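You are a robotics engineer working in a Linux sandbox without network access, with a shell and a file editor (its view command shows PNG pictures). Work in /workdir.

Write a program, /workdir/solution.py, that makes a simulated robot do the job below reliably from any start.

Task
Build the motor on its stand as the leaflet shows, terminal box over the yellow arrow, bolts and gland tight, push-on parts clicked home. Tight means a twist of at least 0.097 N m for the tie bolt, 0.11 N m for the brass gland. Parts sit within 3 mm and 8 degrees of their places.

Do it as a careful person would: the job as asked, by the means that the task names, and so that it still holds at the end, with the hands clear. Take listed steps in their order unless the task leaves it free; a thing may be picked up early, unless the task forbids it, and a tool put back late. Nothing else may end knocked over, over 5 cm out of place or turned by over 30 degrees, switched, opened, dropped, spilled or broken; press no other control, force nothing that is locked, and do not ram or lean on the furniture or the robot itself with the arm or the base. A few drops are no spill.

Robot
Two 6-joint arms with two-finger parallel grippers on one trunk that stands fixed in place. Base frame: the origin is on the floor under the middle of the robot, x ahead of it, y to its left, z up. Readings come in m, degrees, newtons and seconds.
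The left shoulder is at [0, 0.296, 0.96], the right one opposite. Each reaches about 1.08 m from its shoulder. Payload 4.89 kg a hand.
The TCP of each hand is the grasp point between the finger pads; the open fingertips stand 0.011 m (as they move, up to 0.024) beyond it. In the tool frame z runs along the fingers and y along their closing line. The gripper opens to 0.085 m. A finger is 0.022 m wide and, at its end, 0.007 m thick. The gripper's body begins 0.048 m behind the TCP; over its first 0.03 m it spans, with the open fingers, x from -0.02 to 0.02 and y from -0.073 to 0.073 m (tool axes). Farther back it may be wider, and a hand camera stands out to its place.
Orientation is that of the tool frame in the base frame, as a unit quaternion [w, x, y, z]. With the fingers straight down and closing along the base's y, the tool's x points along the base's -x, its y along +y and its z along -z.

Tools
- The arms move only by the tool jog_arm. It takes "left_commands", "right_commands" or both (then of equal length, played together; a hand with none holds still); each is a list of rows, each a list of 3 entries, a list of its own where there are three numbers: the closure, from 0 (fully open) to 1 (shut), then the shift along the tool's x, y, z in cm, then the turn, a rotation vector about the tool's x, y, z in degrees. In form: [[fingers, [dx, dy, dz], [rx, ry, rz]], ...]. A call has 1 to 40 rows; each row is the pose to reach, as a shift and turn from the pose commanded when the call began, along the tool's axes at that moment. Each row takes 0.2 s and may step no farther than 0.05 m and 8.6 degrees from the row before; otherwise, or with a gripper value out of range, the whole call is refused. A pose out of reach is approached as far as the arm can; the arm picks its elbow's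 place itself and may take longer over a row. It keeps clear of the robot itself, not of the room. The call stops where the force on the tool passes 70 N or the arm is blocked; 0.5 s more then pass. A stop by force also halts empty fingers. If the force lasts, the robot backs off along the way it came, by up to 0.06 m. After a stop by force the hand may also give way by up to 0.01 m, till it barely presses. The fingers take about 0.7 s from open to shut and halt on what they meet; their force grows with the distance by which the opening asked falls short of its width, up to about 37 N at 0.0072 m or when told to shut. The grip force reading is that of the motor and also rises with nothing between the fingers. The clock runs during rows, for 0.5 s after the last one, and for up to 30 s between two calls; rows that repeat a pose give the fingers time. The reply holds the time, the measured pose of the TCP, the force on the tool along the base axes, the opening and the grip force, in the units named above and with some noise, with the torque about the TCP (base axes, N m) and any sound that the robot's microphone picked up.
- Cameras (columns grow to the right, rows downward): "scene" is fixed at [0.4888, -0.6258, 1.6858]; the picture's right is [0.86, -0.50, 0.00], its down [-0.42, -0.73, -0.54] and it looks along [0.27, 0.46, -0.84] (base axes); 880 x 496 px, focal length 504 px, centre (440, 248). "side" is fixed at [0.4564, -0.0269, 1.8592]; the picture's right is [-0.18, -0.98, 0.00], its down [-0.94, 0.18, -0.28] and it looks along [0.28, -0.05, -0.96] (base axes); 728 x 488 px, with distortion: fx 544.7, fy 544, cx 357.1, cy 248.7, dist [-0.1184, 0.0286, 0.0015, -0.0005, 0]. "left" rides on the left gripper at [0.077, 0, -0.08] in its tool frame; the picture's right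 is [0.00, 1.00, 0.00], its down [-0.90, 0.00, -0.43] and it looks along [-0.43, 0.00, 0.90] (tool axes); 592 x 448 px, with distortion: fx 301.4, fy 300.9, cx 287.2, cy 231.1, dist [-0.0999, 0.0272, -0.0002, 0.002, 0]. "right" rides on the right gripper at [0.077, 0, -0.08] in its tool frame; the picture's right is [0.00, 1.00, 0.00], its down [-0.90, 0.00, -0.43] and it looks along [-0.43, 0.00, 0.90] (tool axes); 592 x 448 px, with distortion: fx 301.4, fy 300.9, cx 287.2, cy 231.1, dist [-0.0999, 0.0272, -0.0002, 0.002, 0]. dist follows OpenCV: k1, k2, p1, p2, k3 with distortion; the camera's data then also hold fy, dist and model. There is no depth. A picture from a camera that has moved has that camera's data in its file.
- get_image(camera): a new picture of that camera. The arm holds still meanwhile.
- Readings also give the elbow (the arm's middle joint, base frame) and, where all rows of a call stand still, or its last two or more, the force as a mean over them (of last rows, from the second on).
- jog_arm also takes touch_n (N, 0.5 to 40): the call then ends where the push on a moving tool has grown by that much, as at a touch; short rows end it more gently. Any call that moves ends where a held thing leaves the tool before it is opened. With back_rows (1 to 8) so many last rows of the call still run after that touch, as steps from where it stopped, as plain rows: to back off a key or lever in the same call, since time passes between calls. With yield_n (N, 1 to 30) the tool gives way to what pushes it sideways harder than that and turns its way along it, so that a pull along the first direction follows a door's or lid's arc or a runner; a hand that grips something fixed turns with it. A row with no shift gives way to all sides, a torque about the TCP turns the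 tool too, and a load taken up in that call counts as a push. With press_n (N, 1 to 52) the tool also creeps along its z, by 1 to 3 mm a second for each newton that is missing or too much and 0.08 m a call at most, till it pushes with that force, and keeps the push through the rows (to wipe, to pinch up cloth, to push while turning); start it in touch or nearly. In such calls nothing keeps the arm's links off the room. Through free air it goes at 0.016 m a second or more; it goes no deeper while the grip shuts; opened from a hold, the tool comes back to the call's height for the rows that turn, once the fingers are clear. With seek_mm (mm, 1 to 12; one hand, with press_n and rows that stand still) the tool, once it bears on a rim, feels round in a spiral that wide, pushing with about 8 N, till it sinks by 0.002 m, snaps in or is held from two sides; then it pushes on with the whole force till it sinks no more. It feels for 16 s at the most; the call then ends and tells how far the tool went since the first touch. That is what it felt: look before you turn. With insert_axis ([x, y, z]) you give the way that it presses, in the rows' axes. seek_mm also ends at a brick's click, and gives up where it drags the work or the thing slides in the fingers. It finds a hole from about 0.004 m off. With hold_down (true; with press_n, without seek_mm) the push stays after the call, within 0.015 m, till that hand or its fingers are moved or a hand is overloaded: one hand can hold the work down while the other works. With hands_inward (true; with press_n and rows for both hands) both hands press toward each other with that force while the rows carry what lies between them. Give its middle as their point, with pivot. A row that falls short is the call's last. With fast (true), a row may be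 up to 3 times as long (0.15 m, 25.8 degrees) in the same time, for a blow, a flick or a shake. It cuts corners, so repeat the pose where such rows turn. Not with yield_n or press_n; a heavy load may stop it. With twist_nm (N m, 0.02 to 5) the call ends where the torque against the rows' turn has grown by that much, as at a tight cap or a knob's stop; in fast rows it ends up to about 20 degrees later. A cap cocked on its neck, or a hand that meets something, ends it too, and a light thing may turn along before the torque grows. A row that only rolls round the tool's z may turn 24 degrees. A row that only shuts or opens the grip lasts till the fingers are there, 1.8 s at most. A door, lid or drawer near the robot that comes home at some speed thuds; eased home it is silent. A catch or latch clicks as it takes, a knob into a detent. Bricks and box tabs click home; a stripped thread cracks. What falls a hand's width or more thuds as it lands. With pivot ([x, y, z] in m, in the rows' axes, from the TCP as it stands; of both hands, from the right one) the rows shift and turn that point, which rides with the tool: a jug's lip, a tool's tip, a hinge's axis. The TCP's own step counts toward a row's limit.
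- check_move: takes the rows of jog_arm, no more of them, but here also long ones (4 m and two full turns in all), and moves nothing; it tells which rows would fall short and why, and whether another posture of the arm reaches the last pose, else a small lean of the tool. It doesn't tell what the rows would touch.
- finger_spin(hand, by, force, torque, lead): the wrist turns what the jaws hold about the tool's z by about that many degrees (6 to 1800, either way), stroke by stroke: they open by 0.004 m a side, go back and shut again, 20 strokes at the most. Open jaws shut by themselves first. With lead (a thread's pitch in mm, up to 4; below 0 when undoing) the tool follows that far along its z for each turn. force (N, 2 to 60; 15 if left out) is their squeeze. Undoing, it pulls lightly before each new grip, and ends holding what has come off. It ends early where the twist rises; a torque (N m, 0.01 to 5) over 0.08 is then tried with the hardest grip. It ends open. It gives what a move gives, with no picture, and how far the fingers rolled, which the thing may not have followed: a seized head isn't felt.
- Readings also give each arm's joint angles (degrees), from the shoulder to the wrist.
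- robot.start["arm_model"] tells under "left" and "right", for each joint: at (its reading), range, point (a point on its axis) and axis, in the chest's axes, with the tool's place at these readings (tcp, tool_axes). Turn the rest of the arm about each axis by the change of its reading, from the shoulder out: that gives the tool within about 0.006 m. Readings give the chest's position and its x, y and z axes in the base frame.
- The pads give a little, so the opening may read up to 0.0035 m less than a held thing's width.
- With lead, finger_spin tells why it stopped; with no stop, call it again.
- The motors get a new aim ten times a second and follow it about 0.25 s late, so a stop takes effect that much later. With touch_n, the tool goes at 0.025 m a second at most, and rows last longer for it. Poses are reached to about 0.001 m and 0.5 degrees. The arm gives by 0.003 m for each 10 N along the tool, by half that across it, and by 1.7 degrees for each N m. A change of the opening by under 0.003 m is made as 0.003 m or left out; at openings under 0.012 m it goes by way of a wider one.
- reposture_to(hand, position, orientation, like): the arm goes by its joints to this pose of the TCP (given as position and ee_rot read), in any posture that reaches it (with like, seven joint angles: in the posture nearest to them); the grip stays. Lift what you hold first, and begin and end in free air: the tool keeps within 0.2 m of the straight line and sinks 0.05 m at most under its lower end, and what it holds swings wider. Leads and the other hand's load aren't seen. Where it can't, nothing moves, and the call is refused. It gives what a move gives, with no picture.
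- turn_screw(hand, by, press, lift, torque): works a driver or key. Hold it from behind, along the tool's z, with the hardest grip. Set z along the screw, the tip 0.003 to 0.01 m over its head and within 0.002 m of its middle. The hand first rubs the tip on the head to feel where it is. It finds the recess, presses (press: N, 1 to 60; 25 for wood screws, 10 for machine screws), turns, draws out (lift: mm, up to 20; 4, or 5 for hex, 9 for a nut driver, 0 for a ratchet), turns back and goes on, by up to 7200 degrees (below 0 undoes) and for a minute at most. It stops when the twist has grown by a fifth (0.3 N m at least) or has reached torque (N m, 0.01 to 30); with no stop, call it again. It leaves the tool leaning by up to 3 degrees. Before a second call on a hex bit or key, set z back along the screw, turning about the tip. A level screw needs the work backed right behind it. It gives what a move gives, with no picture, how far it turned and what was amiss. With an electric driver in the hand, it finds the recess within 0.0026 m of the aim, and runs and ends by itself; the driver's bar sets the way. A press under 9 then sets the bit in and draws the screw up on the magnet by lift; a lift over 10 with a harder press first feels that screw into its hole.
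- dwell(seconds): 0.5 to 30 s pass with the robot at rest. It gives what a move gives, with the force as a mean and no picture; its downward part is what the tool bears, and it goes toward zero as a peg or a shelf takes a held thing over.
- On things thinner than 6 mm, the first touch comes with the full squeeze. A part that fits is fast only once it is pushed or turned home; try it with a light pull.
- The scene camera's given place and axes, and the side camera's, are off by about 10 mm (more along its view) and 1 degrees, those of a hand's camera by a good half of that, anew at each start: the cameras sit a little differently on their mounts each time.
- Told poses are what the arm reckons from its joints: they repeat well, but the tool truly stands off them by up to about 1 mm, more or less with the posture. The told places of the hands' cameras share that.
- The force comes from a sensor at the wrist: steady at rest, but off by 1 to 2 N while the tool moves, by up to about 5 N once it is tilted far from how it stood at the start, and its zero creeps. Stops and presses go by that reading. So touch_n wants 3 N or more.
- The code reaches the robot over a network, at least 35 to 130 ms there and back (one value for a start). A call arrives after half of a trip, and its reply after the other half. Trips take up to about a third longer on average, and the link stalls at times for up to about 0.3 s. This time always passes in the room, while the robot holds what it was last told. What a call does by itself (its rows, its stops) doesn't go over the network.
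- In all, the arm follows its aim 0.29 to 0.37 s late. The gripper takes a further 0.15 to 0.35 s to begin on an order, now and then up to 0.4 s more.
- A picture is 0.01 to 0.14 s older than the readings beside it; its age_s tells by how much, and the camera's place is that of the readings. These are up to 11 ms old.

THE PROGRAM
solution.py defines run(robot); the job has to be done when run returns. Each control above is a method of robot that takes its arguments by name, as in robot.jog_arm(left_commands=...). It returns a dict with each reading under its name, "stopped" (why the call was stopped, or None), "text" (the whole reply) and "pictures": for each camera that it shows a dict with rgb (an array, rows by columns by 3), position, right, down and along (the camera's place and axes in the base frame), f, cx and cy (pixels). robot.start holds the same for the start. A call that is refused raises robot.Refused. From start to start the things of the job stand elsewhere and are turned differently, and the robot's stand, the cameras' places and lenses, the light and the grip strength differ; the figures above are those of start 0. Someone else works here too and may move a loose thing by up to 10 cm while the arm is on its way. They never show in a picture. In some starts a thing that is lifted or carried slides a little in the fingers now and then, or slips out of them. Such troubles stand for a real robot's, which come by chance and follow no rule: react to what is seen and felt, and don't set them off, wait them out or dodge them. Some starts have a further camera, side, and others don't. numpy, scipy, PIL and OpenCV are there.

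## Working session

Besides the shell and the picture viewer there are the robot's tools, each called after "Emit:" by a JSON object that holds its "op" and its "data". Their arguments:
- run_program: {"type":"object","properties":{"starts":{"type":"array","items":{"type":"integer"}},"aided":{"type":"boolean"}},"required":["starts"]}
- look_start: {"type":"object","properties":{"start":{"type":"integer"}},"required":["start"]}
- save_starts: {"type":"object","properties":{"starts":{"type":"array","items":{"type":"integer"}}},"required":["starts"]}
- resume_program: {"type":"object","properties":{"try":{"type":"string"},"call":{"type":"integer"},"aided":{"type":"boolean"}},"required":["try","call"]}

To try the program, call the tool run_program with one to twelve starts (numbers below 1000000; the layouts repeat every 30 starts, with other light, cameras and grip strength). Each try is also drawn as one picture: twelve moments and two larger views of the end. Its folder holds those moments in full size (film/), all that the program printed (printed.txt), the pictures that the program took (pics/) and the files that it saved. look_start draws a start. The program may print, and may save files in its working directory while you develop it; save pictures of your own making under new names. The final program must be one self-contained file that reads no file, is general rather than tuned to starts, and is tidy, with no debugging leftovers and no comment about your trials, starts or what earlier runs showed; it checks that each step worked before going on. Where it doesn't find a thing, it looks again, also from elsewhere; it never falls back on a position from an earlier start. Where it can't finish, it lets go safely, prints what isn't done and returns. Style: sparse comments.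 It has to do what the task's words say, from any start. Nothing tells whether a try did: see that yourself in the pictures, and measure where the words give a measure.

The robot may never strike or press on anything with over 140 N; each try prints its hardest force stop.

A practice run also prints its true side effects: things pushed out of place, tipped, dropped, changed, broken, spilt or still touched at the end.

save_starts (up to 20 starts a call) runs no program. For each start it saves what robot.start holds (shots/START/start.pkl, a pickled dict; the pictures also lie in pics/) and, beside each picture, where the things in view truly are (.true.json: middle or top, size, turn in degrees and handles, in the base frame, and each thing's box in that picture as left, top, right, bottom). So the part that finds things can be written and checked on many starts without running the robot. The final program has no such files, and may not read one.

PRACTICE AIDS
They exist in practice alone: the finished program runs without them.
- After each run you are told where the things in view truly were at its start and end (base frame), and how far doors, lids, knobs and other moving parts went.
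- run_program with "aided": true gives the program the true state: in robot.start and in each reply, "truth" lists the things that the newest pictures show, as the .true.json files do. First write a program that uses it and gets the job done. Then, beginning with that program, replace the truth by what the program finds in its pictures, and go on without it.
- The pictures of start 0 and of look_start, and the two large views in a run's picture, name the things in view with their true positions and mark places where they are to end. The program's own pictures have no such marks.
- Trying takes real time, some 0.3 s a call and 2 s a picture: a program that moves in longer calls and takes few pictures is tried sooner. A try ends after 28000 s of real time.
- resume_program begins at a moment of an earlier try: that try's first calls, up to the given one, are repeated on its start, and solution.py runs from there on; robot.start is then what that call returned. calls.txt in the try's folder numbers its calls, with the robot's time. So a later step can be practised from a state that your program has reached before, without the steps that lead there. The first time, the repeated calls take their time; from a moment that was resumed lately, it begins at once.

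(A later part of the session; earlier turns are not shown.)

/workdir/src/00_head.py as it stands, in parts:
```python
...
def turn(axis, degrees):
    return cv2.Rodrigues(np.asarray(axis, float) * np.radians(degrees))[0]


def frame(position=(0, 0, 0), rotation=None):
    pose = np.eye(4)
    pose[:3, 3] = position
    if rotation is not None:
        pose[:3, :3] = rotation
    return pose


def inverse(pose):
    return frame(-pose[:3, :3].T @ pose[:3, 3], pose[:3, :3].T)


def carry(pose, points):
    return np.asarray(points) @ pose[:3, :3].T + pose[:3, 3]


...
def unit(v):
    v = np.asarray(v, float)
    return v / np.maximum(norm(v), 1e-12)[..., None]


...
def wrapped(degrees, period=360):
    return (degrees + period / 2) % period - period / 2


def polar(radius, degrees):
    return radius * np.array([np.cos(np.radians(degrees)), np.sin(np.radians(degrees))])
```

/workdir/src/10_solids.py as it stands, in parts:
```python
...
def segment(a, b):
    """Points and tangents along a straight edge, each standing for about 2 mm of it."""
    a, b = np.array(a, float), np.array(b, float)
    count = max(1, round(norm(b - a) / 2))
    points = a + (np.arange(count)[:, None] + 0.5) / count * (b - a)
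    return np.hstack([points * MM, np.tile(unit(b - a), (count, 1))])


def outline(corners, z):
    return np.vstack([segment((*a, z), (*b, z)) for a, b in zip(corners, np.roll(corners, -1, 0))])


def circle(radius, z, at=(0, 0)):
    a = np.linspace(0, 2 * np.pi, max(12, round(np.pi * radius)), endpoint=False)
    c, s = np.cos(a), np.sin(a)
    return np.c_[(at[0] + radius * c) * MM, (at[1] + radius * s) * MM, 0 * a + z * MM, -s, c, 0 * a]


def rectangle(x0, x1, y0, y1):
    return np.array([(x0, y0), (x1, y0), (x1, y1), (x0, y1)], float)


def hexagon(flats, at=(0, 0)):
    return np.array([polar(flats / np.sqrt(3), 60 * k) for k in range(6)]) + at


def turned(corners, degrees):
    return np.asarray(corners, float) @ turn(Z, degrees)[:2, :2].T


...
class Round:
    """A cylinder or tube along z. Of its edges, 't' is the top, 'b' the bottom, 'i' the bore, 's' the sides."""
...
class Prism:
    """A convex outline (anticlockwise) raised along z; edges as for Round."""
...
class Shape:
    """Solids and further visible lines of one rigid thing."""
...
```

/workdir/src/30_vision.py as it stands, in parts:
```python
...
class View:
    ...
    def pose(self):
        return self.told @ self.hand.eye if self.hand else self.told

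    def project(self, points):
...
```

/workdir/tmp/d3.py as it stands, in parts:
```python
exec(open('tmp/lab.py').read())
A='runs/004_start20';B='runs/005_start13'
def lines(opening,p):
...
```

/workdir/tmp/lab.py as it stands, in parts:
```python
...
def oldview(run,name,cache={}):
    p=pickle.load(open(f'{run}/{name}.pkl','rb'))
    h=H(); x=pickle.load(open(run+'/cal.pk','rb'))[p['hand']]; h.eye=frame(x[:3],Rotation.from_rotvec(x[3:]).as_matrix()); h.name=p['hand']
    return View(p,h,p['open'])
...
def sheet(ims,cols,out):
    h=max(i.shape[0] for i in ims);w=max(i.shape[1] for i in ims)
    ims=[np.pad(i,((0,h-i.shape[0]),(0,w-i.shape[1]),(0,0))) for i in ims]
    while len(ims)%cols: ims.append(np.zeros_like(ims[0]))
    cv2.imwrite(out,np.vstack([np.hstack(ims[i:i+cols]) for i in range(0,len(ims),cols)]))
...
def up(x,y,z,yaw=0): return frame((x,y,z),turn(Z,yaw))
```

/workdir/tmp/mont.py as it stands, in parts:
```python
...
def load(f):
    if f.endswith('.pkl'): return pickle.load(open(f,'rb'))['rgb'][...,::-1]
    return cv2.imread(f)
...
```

View /workdir/tmp/a.png

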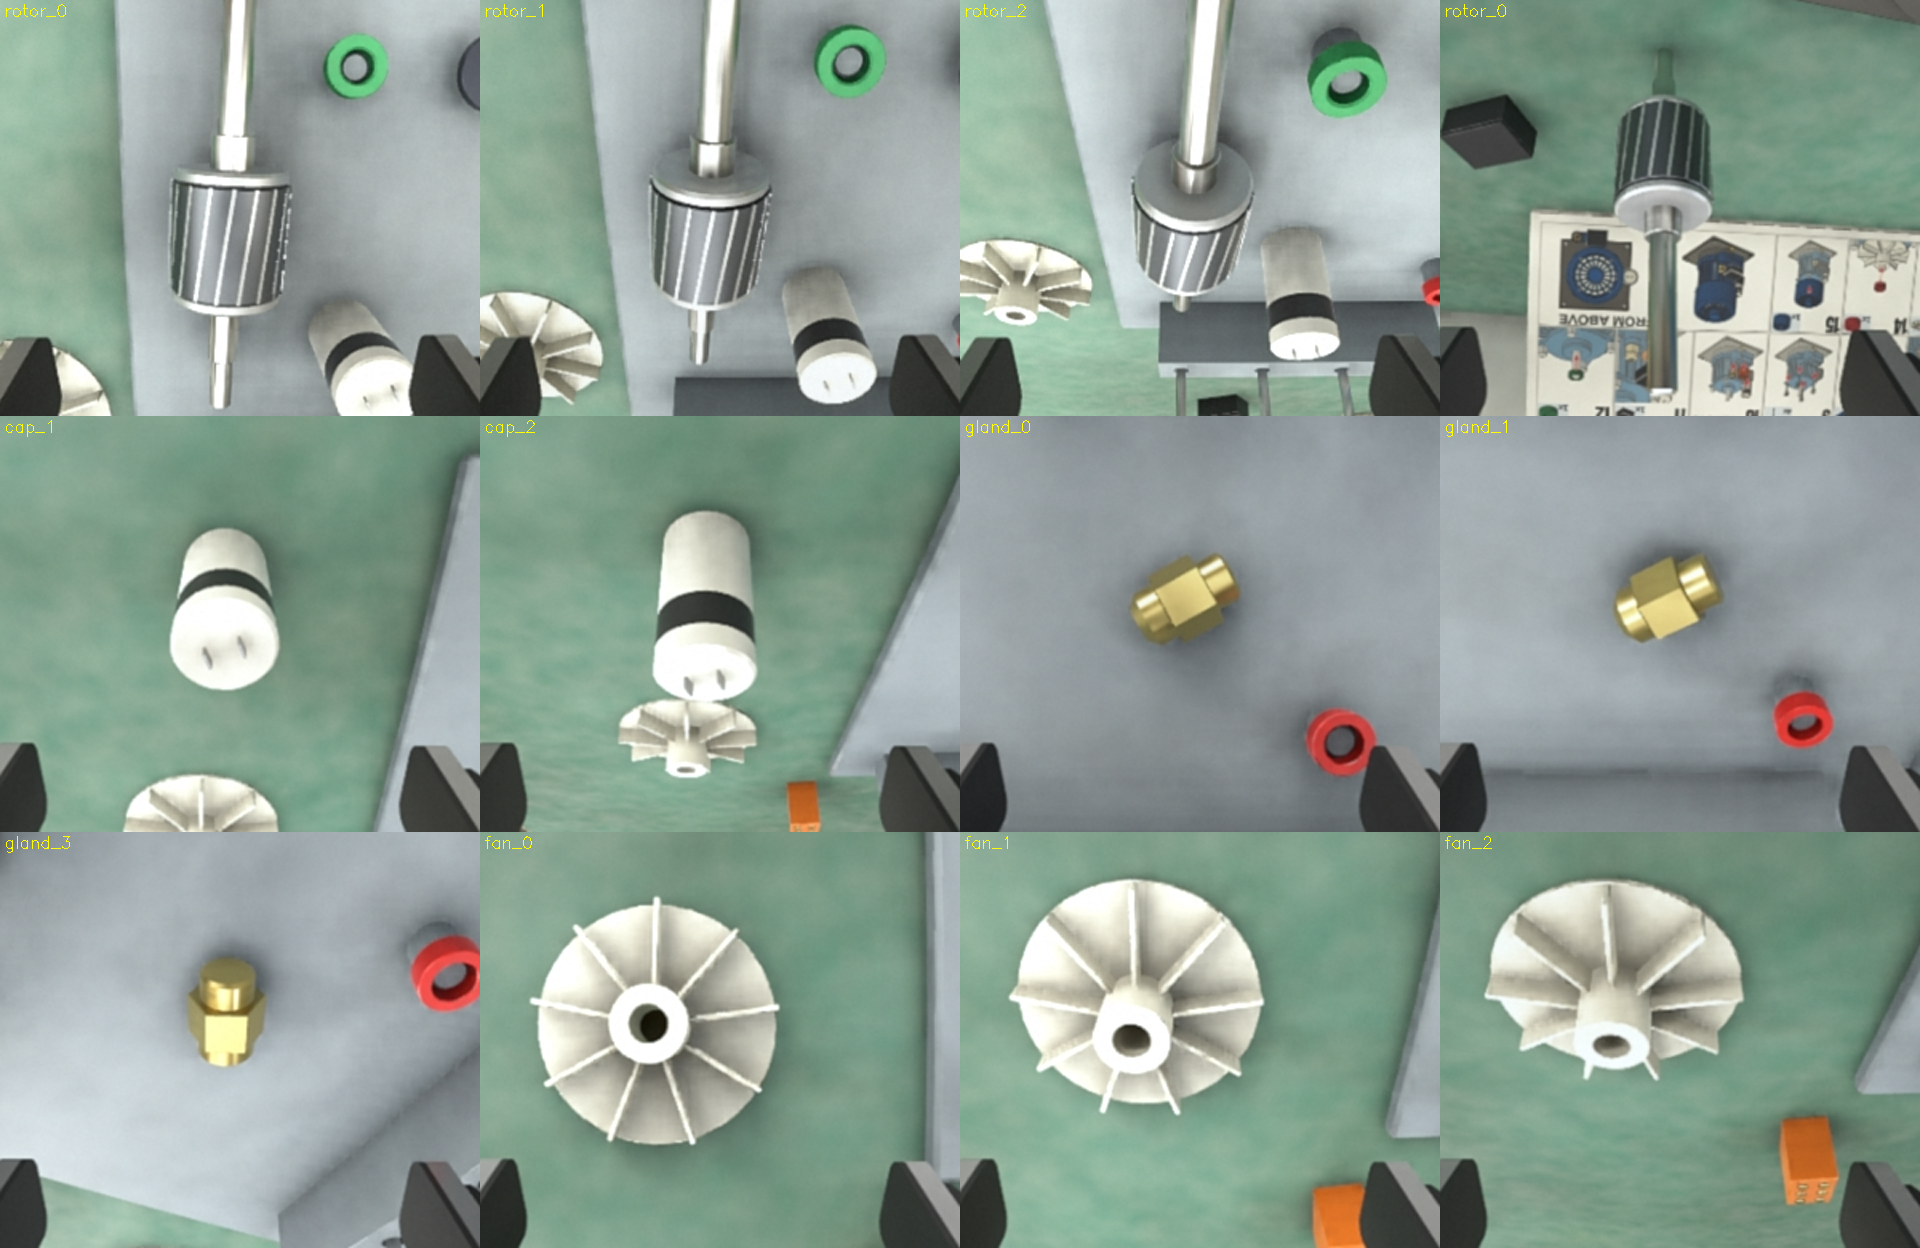

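View /workdir/tmp/b.png

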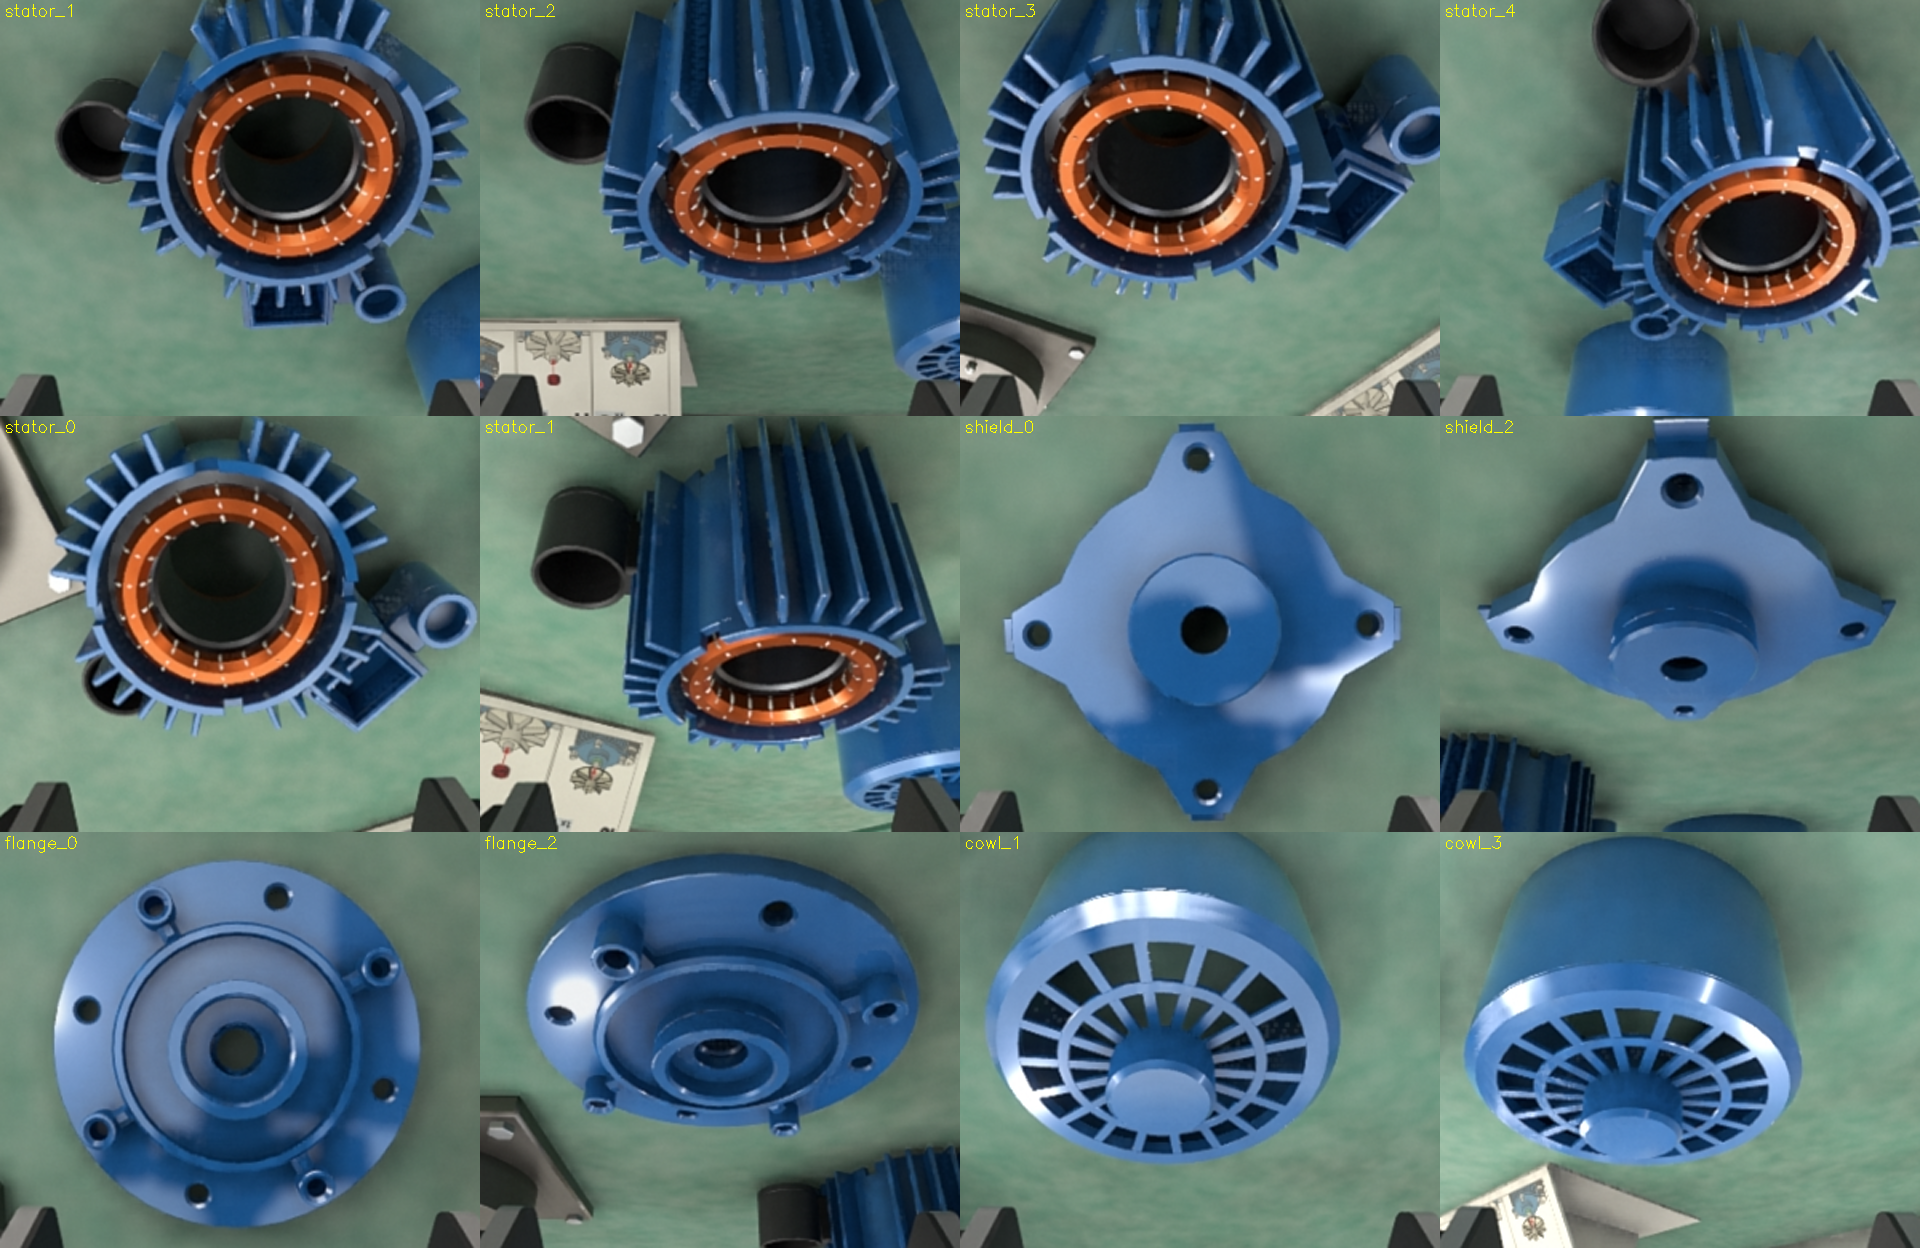

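```bash
cd /workdir && python - <<'E'
import pickle,json,glob
for f in glob.glob('shots/20/pics/*.true.json')[:1]:
    for t in json.load(open(f)) if isinstance(json.load(open(f)),list) else json.load(open(f))['things']: print(t['name'],t['centre'],t['size'],t.get('foot_top_z'),t.get('tilt'))
E
cat > src/20_parts.py <<'E'

# ---------------------------------------------------------------- the parts, each upright with its foot at z = 0

QUARTERS = (0, 90, 180, 270)
EARS = [polar(50, 45 + a) for a in QUARTERS]
BOX, BOSS, CUP = (0, -80), (40, -80), (-74, 0)
RACK = [(91, 34.5 - 48 * k) for k in range(4)]
PEGS = {'bearing': (-94, 112), 'second bearing': (-94, 52), 'washer': (-94, -8), 'seal': (-94, -63), 'collar': (35, 30)}
HOLDER = (75, 105)


def stator_shape():
    fins = [a + b for a in QUARTERS for b in (-28, -17, -5.6, 5.6, 17, 28)]
    comb = [(38, -21), (47.5, -25.5), (53.5, -6), (53.5, 6), (47.5, 25.5), (38, 21)]
    rim = np.vstack([circle(43, 80), circle(39.6, 80)])
    rim = rim[np.abs(wrapped(np.degrees(np.arctan2(rim[:, 1], rim[:, 0])) - 45, 90)) > 6]
    lines = [rim, np.vstack([segment((*polar(44, a), 77), (*polar(53.5, a), 77)) for a in fins])]
    lines += [circle(32.5, 76), outline(rectangle(-16.5, 16.5, -12, 12) + BOX, 48)]
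    solids = [Round(43, 0, 80, 39.6, edges='', paint='blue'), Round(39.6, 10, 66, 23, edges=''),
              Round(33, 66, 76, 26, edges='', paint='orange'),
              Prism(rectangle(-22, 22, -18, 18) + BOX, 0, 43, paint='blue'),
              Prism(rectangle(-18.5, 18.5, -14.5, 14.5) + BOX, 43, 48, edges='t', paint='blue'),
              Prism(rectangle(-12, 12, -63, -53), 0, 36, edges='', paint='blue'),
              Round(11.5, 0, 49, 8.3, BOSS, paint='blue'), Round(17.3, 2, 33.5, 15.5, CUP, paint='dark')]
    solids += [Prism(turned(comb, a), 3, 77, edges='', paint='blue') for a in QUARTERS]
    return Shape(solids, lines)


def shield_shape():
    ear = [(38, -14), (58, -6), (58, 6), (38, 14)]
    edge = [(43, -13), (58, -6), (58, 6), (43, 13)] + [polar(45, a) for a in (30, 45, 60)]
    solids = [Round(45, 0, 12, edges='', paint='blue'), Round(21, 12, 25.5, 6.5, edges='tis', paint='blue')]
    solids += [Prism(turned(ear, 45 + a), 0, 12, edges='', paint='blue') for a in QUARTERS]
    lines = [outline(np.vstack([turned(edge, 45 + a) for a in QUARTERS]), 12)]
    return Shape(solids, lines + [circle(3.5, 12, at) for at in EARS])


def fan_shape():
    blades = [Prism(turned(rectangle(12, 41, -0.7, 0.7), 40 * k), 2, 14, edges='', paint='white') for k in range(9)]
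    return Shape([Round(42, 0, 2, edges='t', paint='white'), Round(12, 2, 27, 5.8, edges='tis', paint='white')] + blades)


def ring_shape(radius, height, bore, paint, lines=()):
    return Shape([Round(radius, 0, height, bore, paint=paint)], lines, 2.5 * MM)


SHAPES = {
    'stand': Shape(
        [Prism(rectangle(-74.5, 74.5, -74.5, 74.5), 0, 10, edges='t'), Round(58, 10, 35, 25, edges='tis')]
        + [Round(3.2, 35, 42, at=(x, 0), edges='s') for x in (-50, 50)]
        + [Round(5, 10, 14, at=(x, y), edges='t') for x in (-65, 65) for y in (-65, 65)],
        [outline(np.array([(0, -74), (12, -60.5), (-12, -60.5)]), 10)], 8 * MM),
    'tray': Shape(
        [Prism(rectangle(-128, 120, -150, 147), 0, 10, edges='t'), Round(20, 10, 55, 6, HOLDER),
         Prism(rectangle(79, 103, -128, 48), 10, 50)]
        + [Round(6, 10, 22, at=at, edges='') for at in PEGS.values()],
        [circle(4.2, 50, at) for at in RACK], 8 * MM),
    'flange': Shape(
        [Round(60, 0, 8, edges='t', paint='blue'), Round(21, 8, 20, 16.5, edges='tis', paint='blue'),
         Round(39.5, 8, 12, 36.5, edges='ti', paint='blue')]
        + [Round(5.1, 8, 16.6, 3, at, edges='ts', paint='blue') for at in EARS],
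        [circle(4, 8, polar(50, a)) for a in QUARTERS] + [circle(8, 12.6)]),
    'bearing': ring_shape(16, 10, 5.9, 'steel', [circle(13.5, 10), circle(8.3, 10)]),
    'stator': stator_shape(),
    'rotor': Shape([Round(4, 0, 20, edges='bs'), Round(5, 20, 42, edges='s'), Round(22, 42, 96),
                    Round(6.5, 96, 108, edges='ts'), Round(5, 108, 175, edges='ts')]),
    'washer': ring_shape(15, 4, 6, 'dark'),
    'shield': shield_shape(),
    'bolt': Shape([Round(2.7, 0, 85, edges='bs'), Prism(hexagon(13), 85, 99)], (), 3 * MM),
    'capacitor': Shape([Round(15, 0, 34, edges='tbs', paint='white'), Round(15, 34, 46, edges='ts', paint='dark'),
                        Round(15, 46, 56, edges='ts', paint='white')]),
    'block': Shape([Prism(rectangle(-16, 16, -11, 11), 0, 34, paint='orange')],
                   [circle(2.5, 34, (x, y)) for x in (-10, 0, 10) for y in (-5, 5)], 3 * MM),
    'gland': Shape([Round(7, 0, 9, edges='bs', paint='brass'), Prism(hexagon(20), 9, 21, paint='brass'),
                    Round(9, 21, 27, edges='s', paint='brass'), Round(6, 27, 31, edges='t', paint='brass')], (), 2.5 * MM),
    'lid': Shape([Prism(rectangle(-22, 22, -18, 18), 0, 22, paint='dark')], (), 3 * MM),
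    'seal': ring_shape(11, 8, 6, 'green'),
    'fan': fan_shape(),
    'collar': ring_shape(9.3, 8, 5.8, 'red'),
    'cowl': Shape([Round(61, 0, 66, edges='tbs', paint='blue'), Round(56, 66, 71.5, edges='t', paint='blue'),
                   Round(16.6, 71.5, 87, edges='ts', paint='blue')], [circle(r, 71.5) for r in (32, 34.5, 48.7)], 6 * MM),
}
E
K=3 S=400 C=6 python tmp/d1.py rotor capacitor gland fan bolt lid block collar
```

```text
motor flange [0.698, 0.207, 0.735] [0.12, 0.12, 0.02] [0.725, 0.745] 0
stator frame [0.87, 0.307, 0.765] [0.146, 0.153, 0.08] [0.725, 0.805] 0
rear shield [0.691, 0.425, 0.738] [0.096, 0.096, 0.026] [0.725, 0.751] 0
small rotor [0.944, -0.059, 0.813] [0.044, 0.044, 0.175] [0.725, 0.9] 0
sealed bearing [0.665, -0.106, 0.752] [0.032, 0.032, 0.01] [0.747, 0.757] 0
sealed bearing [0.667, -0.166, 0.752] [0.032, 0.032, 0.01] [0.747, 0.757] 0
preload washer [0.67, -0.226, 0.749] [0.03, 0.03, 0.004] [0.747, 0.751] 0
shaft seal [0.672, -0.281, 0.751] [0.022, 0.022, 0.008] [0.747, 0.755] 0
motor capacitor [0.683, -0.45, 0.753] [0.03, 0.03, 0.056] [0.725, 0.781] 0
terminal block [0.941, -0.373, 0.742] [0.032, 0.022, 0.034] [0.725, 0.759] 0
tie bolt [0.853, -0.179, 0.784] [0.015, 0.013, 0.099] [0.735, 0.834] 0
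tie bolt [0.855, -0.227, 0.784] [0.015, 0.013, 0.099] [0.735, 0.834] 0
tie bolt [0.857, -0.275, 0.784] [0.015, 0.013, 0.099] [0.735, 0.834] 0
tie bolt [0.859, -0.323, 0.784] [0.015, 0.013, 0.099] [0.735, 0.834] 0
brass gland [0.756, -0.233, 0.745] [0.023, 0.02, 0.031] [0.735, 0.755] 90
terminal box lid [1.015, -0.157, 0.736] [0.044, 0.036, 0.022] [0.725, 0.747] 0
rotor [ 0.7915 -0.2823  0.757 ] -93.30524951155877 d [2.1365 0.2343 0.    ] 0.47 0.2
rotor [ 0.9455 -0.0584  0.725 ] 2.7832610029260195e-06 d [ 1.5395  0.6114 -0.    ] 0.61 0.12
  line 0 c=[0.1 0.  0. ] half=[3.9 4. ] out -0.38 z +1.38 xy -0.10 +0.70 q 0.35
  line 1 c=[ 0.  0. 96.] half=[22. 22.] out -0.31 z -0.20 xy +0.24 +0.04 q 0.49
  line 2 c=[ 0.  0. 42.] half=[22. 22.] out -1.44 z -0.69 xy +0.62 +0.21 q 0.08
  line 3 c=[  0.   0. 108.] half=[6.5 6.5] out +0.43 z +2.18 xy -0.17 +0.57 q 0.19
  line 4 c=[  0.   0. 175.] half=[5. 5.] out -0.11 z +0.73 xy +0.11 +0.22 q 0.40
capacitor [ 0.6825 -0.4493  0.725 ] 111.00112943824702 d [-0.4916  0.7431  0.    ] 0.63 0.13
capacitor [ 0.7663 -0.2274  0.735 ] -66.00071074901723 d [ 0.2772  0.5571 -0.    ] 0.62 0.1
  line 0 c=[ 0.  0. 34.] half=[15. 15.] out -0.38 z +2.71 xy -0.00 -0.07 q 1.05
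  line 1 c=[0. 0. 0.] half=[15. 15.] out -0.00 z +1.90 xy +0.01 +0.01 q 0.82
  line 2 c=[ 0.  0. 46.] half=[15. 15.] out -0.12 z +2.50 xy -0.01 -0.00 q 1.14
  line 3 c=[ 0.  0. 56.] half=[15. 15.] out +0.09 z +0.05 xy +0.02 +0.02 q 1.00
gland [ 0.7485 -0.2192  0.745 ] 29.007202512564326 d [-0.007   0.2247  0.    ] 0.51 0.2
  line 0 c=[0. 0. 0.] half=[7.  6.9] out +0.11 z +0.06 xy -0.07 +0.77 q 0.43
  line 1 c=[ 0.  0. 21.] half=[11.1 10. ] out -0.49 z +0.61 xy -0.19 +1.47 q 0.50
  line 2 c=[0. 0. 9.] half=[11.1 10. ] out -0.16 z -0.95 xy -0.27 +1.14 q 0.56
  line 9 c=[ 0.  0. 31.] half=[6. 6.] out -0.66 z -0.26 xy +0.56 +1.38 q 0.39
fan [ 0.8356 -0.4608  0.725 ] 0.0005392645863921531 d [  0.5613 -20.8467   0.    ] 0.86 0.35
  line 0 c=[0. 0. 2.] half=[42. 42.] out +0.13 z +0.73 xy -0.05 +0.05 q 1.01
  line 1 c=[ 0.  0. 27.] half=[12. 12.] out +0.02 z +0.01 xy -0.03 +0.10 q 0.93
  line 2 c=[ 0. -0. 27.] half=[5.8 5.7] out -0.08 z -0.09 xy -0.03 +0.00 q 1.43
bolt [ 0.8551 -0.2266  0.735 ] -88.18152189836329 d [0.1147 0.4328 0.    ] 0.43 0.13
  line 0 c=[0. 0. 0.] half=[2.7 2.7] out +0.35 z -0.27 xy +0.20 -0.40 q 0.05
  line 1 c=[-0.  0. 99.] half=[7.  6.5] out +0.04 z +1.04 xy +0.17 -1.28 q 0.90
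  line 2 c=[-0.  0. 85.] half=[7.  6.5] out -0.19 z +1.22 xy -0.06 +0.09 q 0.28
lid [ 1.0154 -0.156   0.725 ] 115.60771284488557 d [0.4119 0.9536 0.    ] 0.88 0.13
  line 0 c=[ 0.  0. 22.] half=[22. 18.] out -0.07 z +0.81 xy +0.77 +1.53 q 0.41
  line 1 c=[0. 0. 0.] half=[22. 18.] out +0.22 z +1.23 xy -0.21 +0.17 q 0.52
block [ 0.9418 -0.3723  0.725 ] 8.766835250110875 d [0.8407 0.6642 0.    ] 0.7 0.08
  line 0 c=[ 0.  0. 34.] half=[16. 11.] out +0.15 z +0.91 xy -0.93 -0.12 q 0.80
  line 1 c=[0. 0. 0.] half=[16. 11.] out -0.13 z +1.47 xy -0.60 +0.05 q 0.87
  line 6 c=[-10.  -5.  34.] half=[2.5 2.5] out -0.04 z +1.44 xy -0.45 -0.44 q 0.57
  line 7 c=[-10.   5.  34.] half=[2.5 2.5] out +0.04 z +1.22 xy -0.44 -0.29 q 0.55
  line 8 c=[ 0. -5. 34.] half=[2.5 2.5] out -0.01 z +1.50 xy -0.42 -0.33 q 0.49
  line 9 c=[ 0.  5. 34.] half=[2.5 2.5] out +0.04 z +1.02 xy -0.40 -0.17 q 0.56
  line 10 c=[10. -5. 34.] half=[2.5 2.5] out +0.06 z +1.71 xy -0.52 -0.28 q 0.58
  line 11 c=[10.  5. 34.] half=[2.5 2.5] out -0.04 z +1.28 xy -0.26 -0.13 q 0.50
collar [ 0.7983 -0.1856  0.747 ] 0.00031505424551621754 d [ 8.3387 -5.5628  0.    ] 0.74 0.22
  line 0 c=[0. 0. 8.] half=[9.3 9.3] out +0.14 z +0.94 xy -0.55 -0.31 q 0.83
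  line 1 c=[0. 0. 0.] half=[9.3 9.3] out -0.13 z +1.74 xy -0.69 -0.32 q 1.01
  line 2 c=[ 0. -0.  8.] half=[5.8 5.7] out +0.04 z +1.01 xy -0.73 -0.42 q 1.06
```

View /workdir/tmp/a.png

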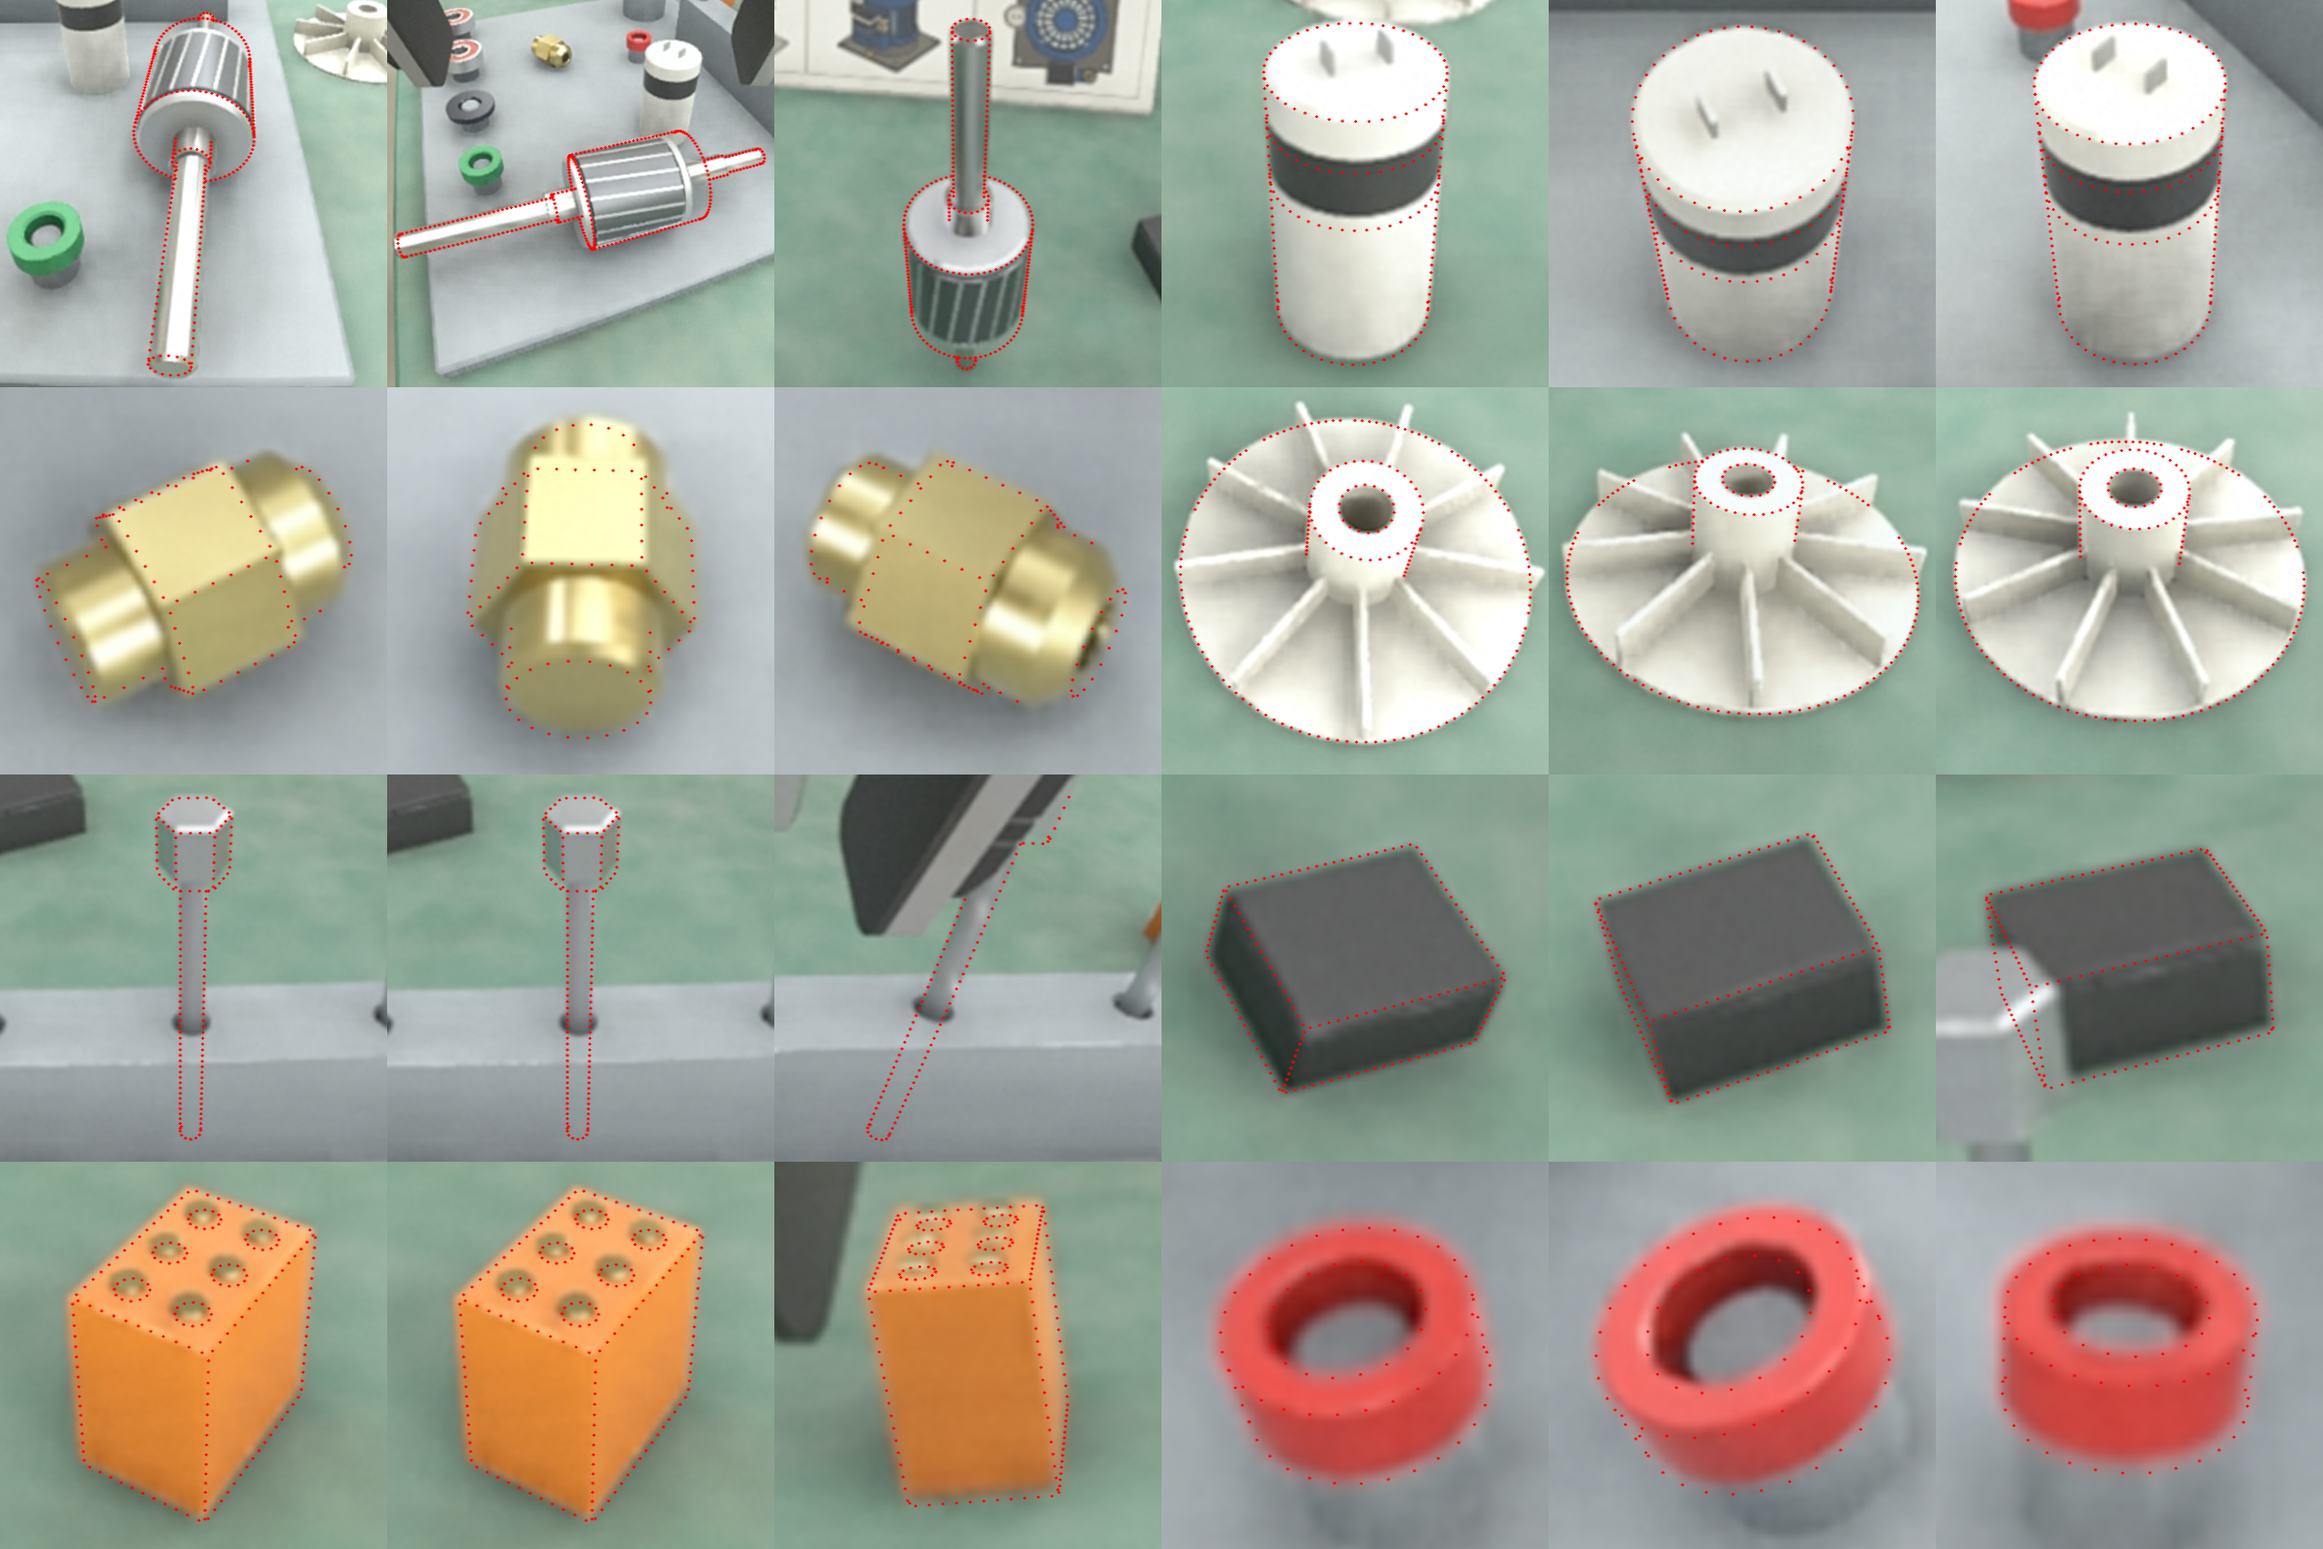

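```bash
cd /workdir && cat > tmp/d4.py <<'E'
exec(open('tmp/lab.py').read())
A='runs/004_start20';B='runs/005_start13'
def plane(v,pose,zr,yr,s=9):
    # plane through the axis facing the camera
    eye=carry(inverse(pose),v.pose[:3,3]); side=unit(np.cross(Z,eye))
    zz,yy=np.meshgrid(np.arange(zr[0],zr[1],1/s),np.arange(-yr,yr,1/s))
    P=(zz[...,None]*Z+yy[...,None]*side)*MM
    uv=v.project(carry(pose,P)).astype(np.float32)
    im=cv2.remap(v.rgb[...,::-1].copy(),uv,None,cv2.INTER_CUBIC)
    for z in range(zr[0],zr[1],5):
        x=int((z-zr[0])*s); cv2.line(im,(x,0),(x,14 if z%10 else 28),(0,0,255),1)
        if z%10==0: cv2.putText(im,str(z),(x-10,44),0,0.5,(0,0,255),1)
    for y in range(-yr,yr,5):
        cv2.line(im,(0,(y+yr)*s),(15,(y+yr)*s),(0,0,255),1)
    return im
p=up(0.702,-0.278,0.758,-93.3)@frame(rotation=turn(X,90))@frame((0,0,-0.0875))
ims=[plane(oldview(B,f'rotor_{i}'),p,(-10,185),25) for i in (0,3,4)]
sheet(ims,1,'tmp/a.png')
E
python tmp/d4.py
```

```text
(no output)
```

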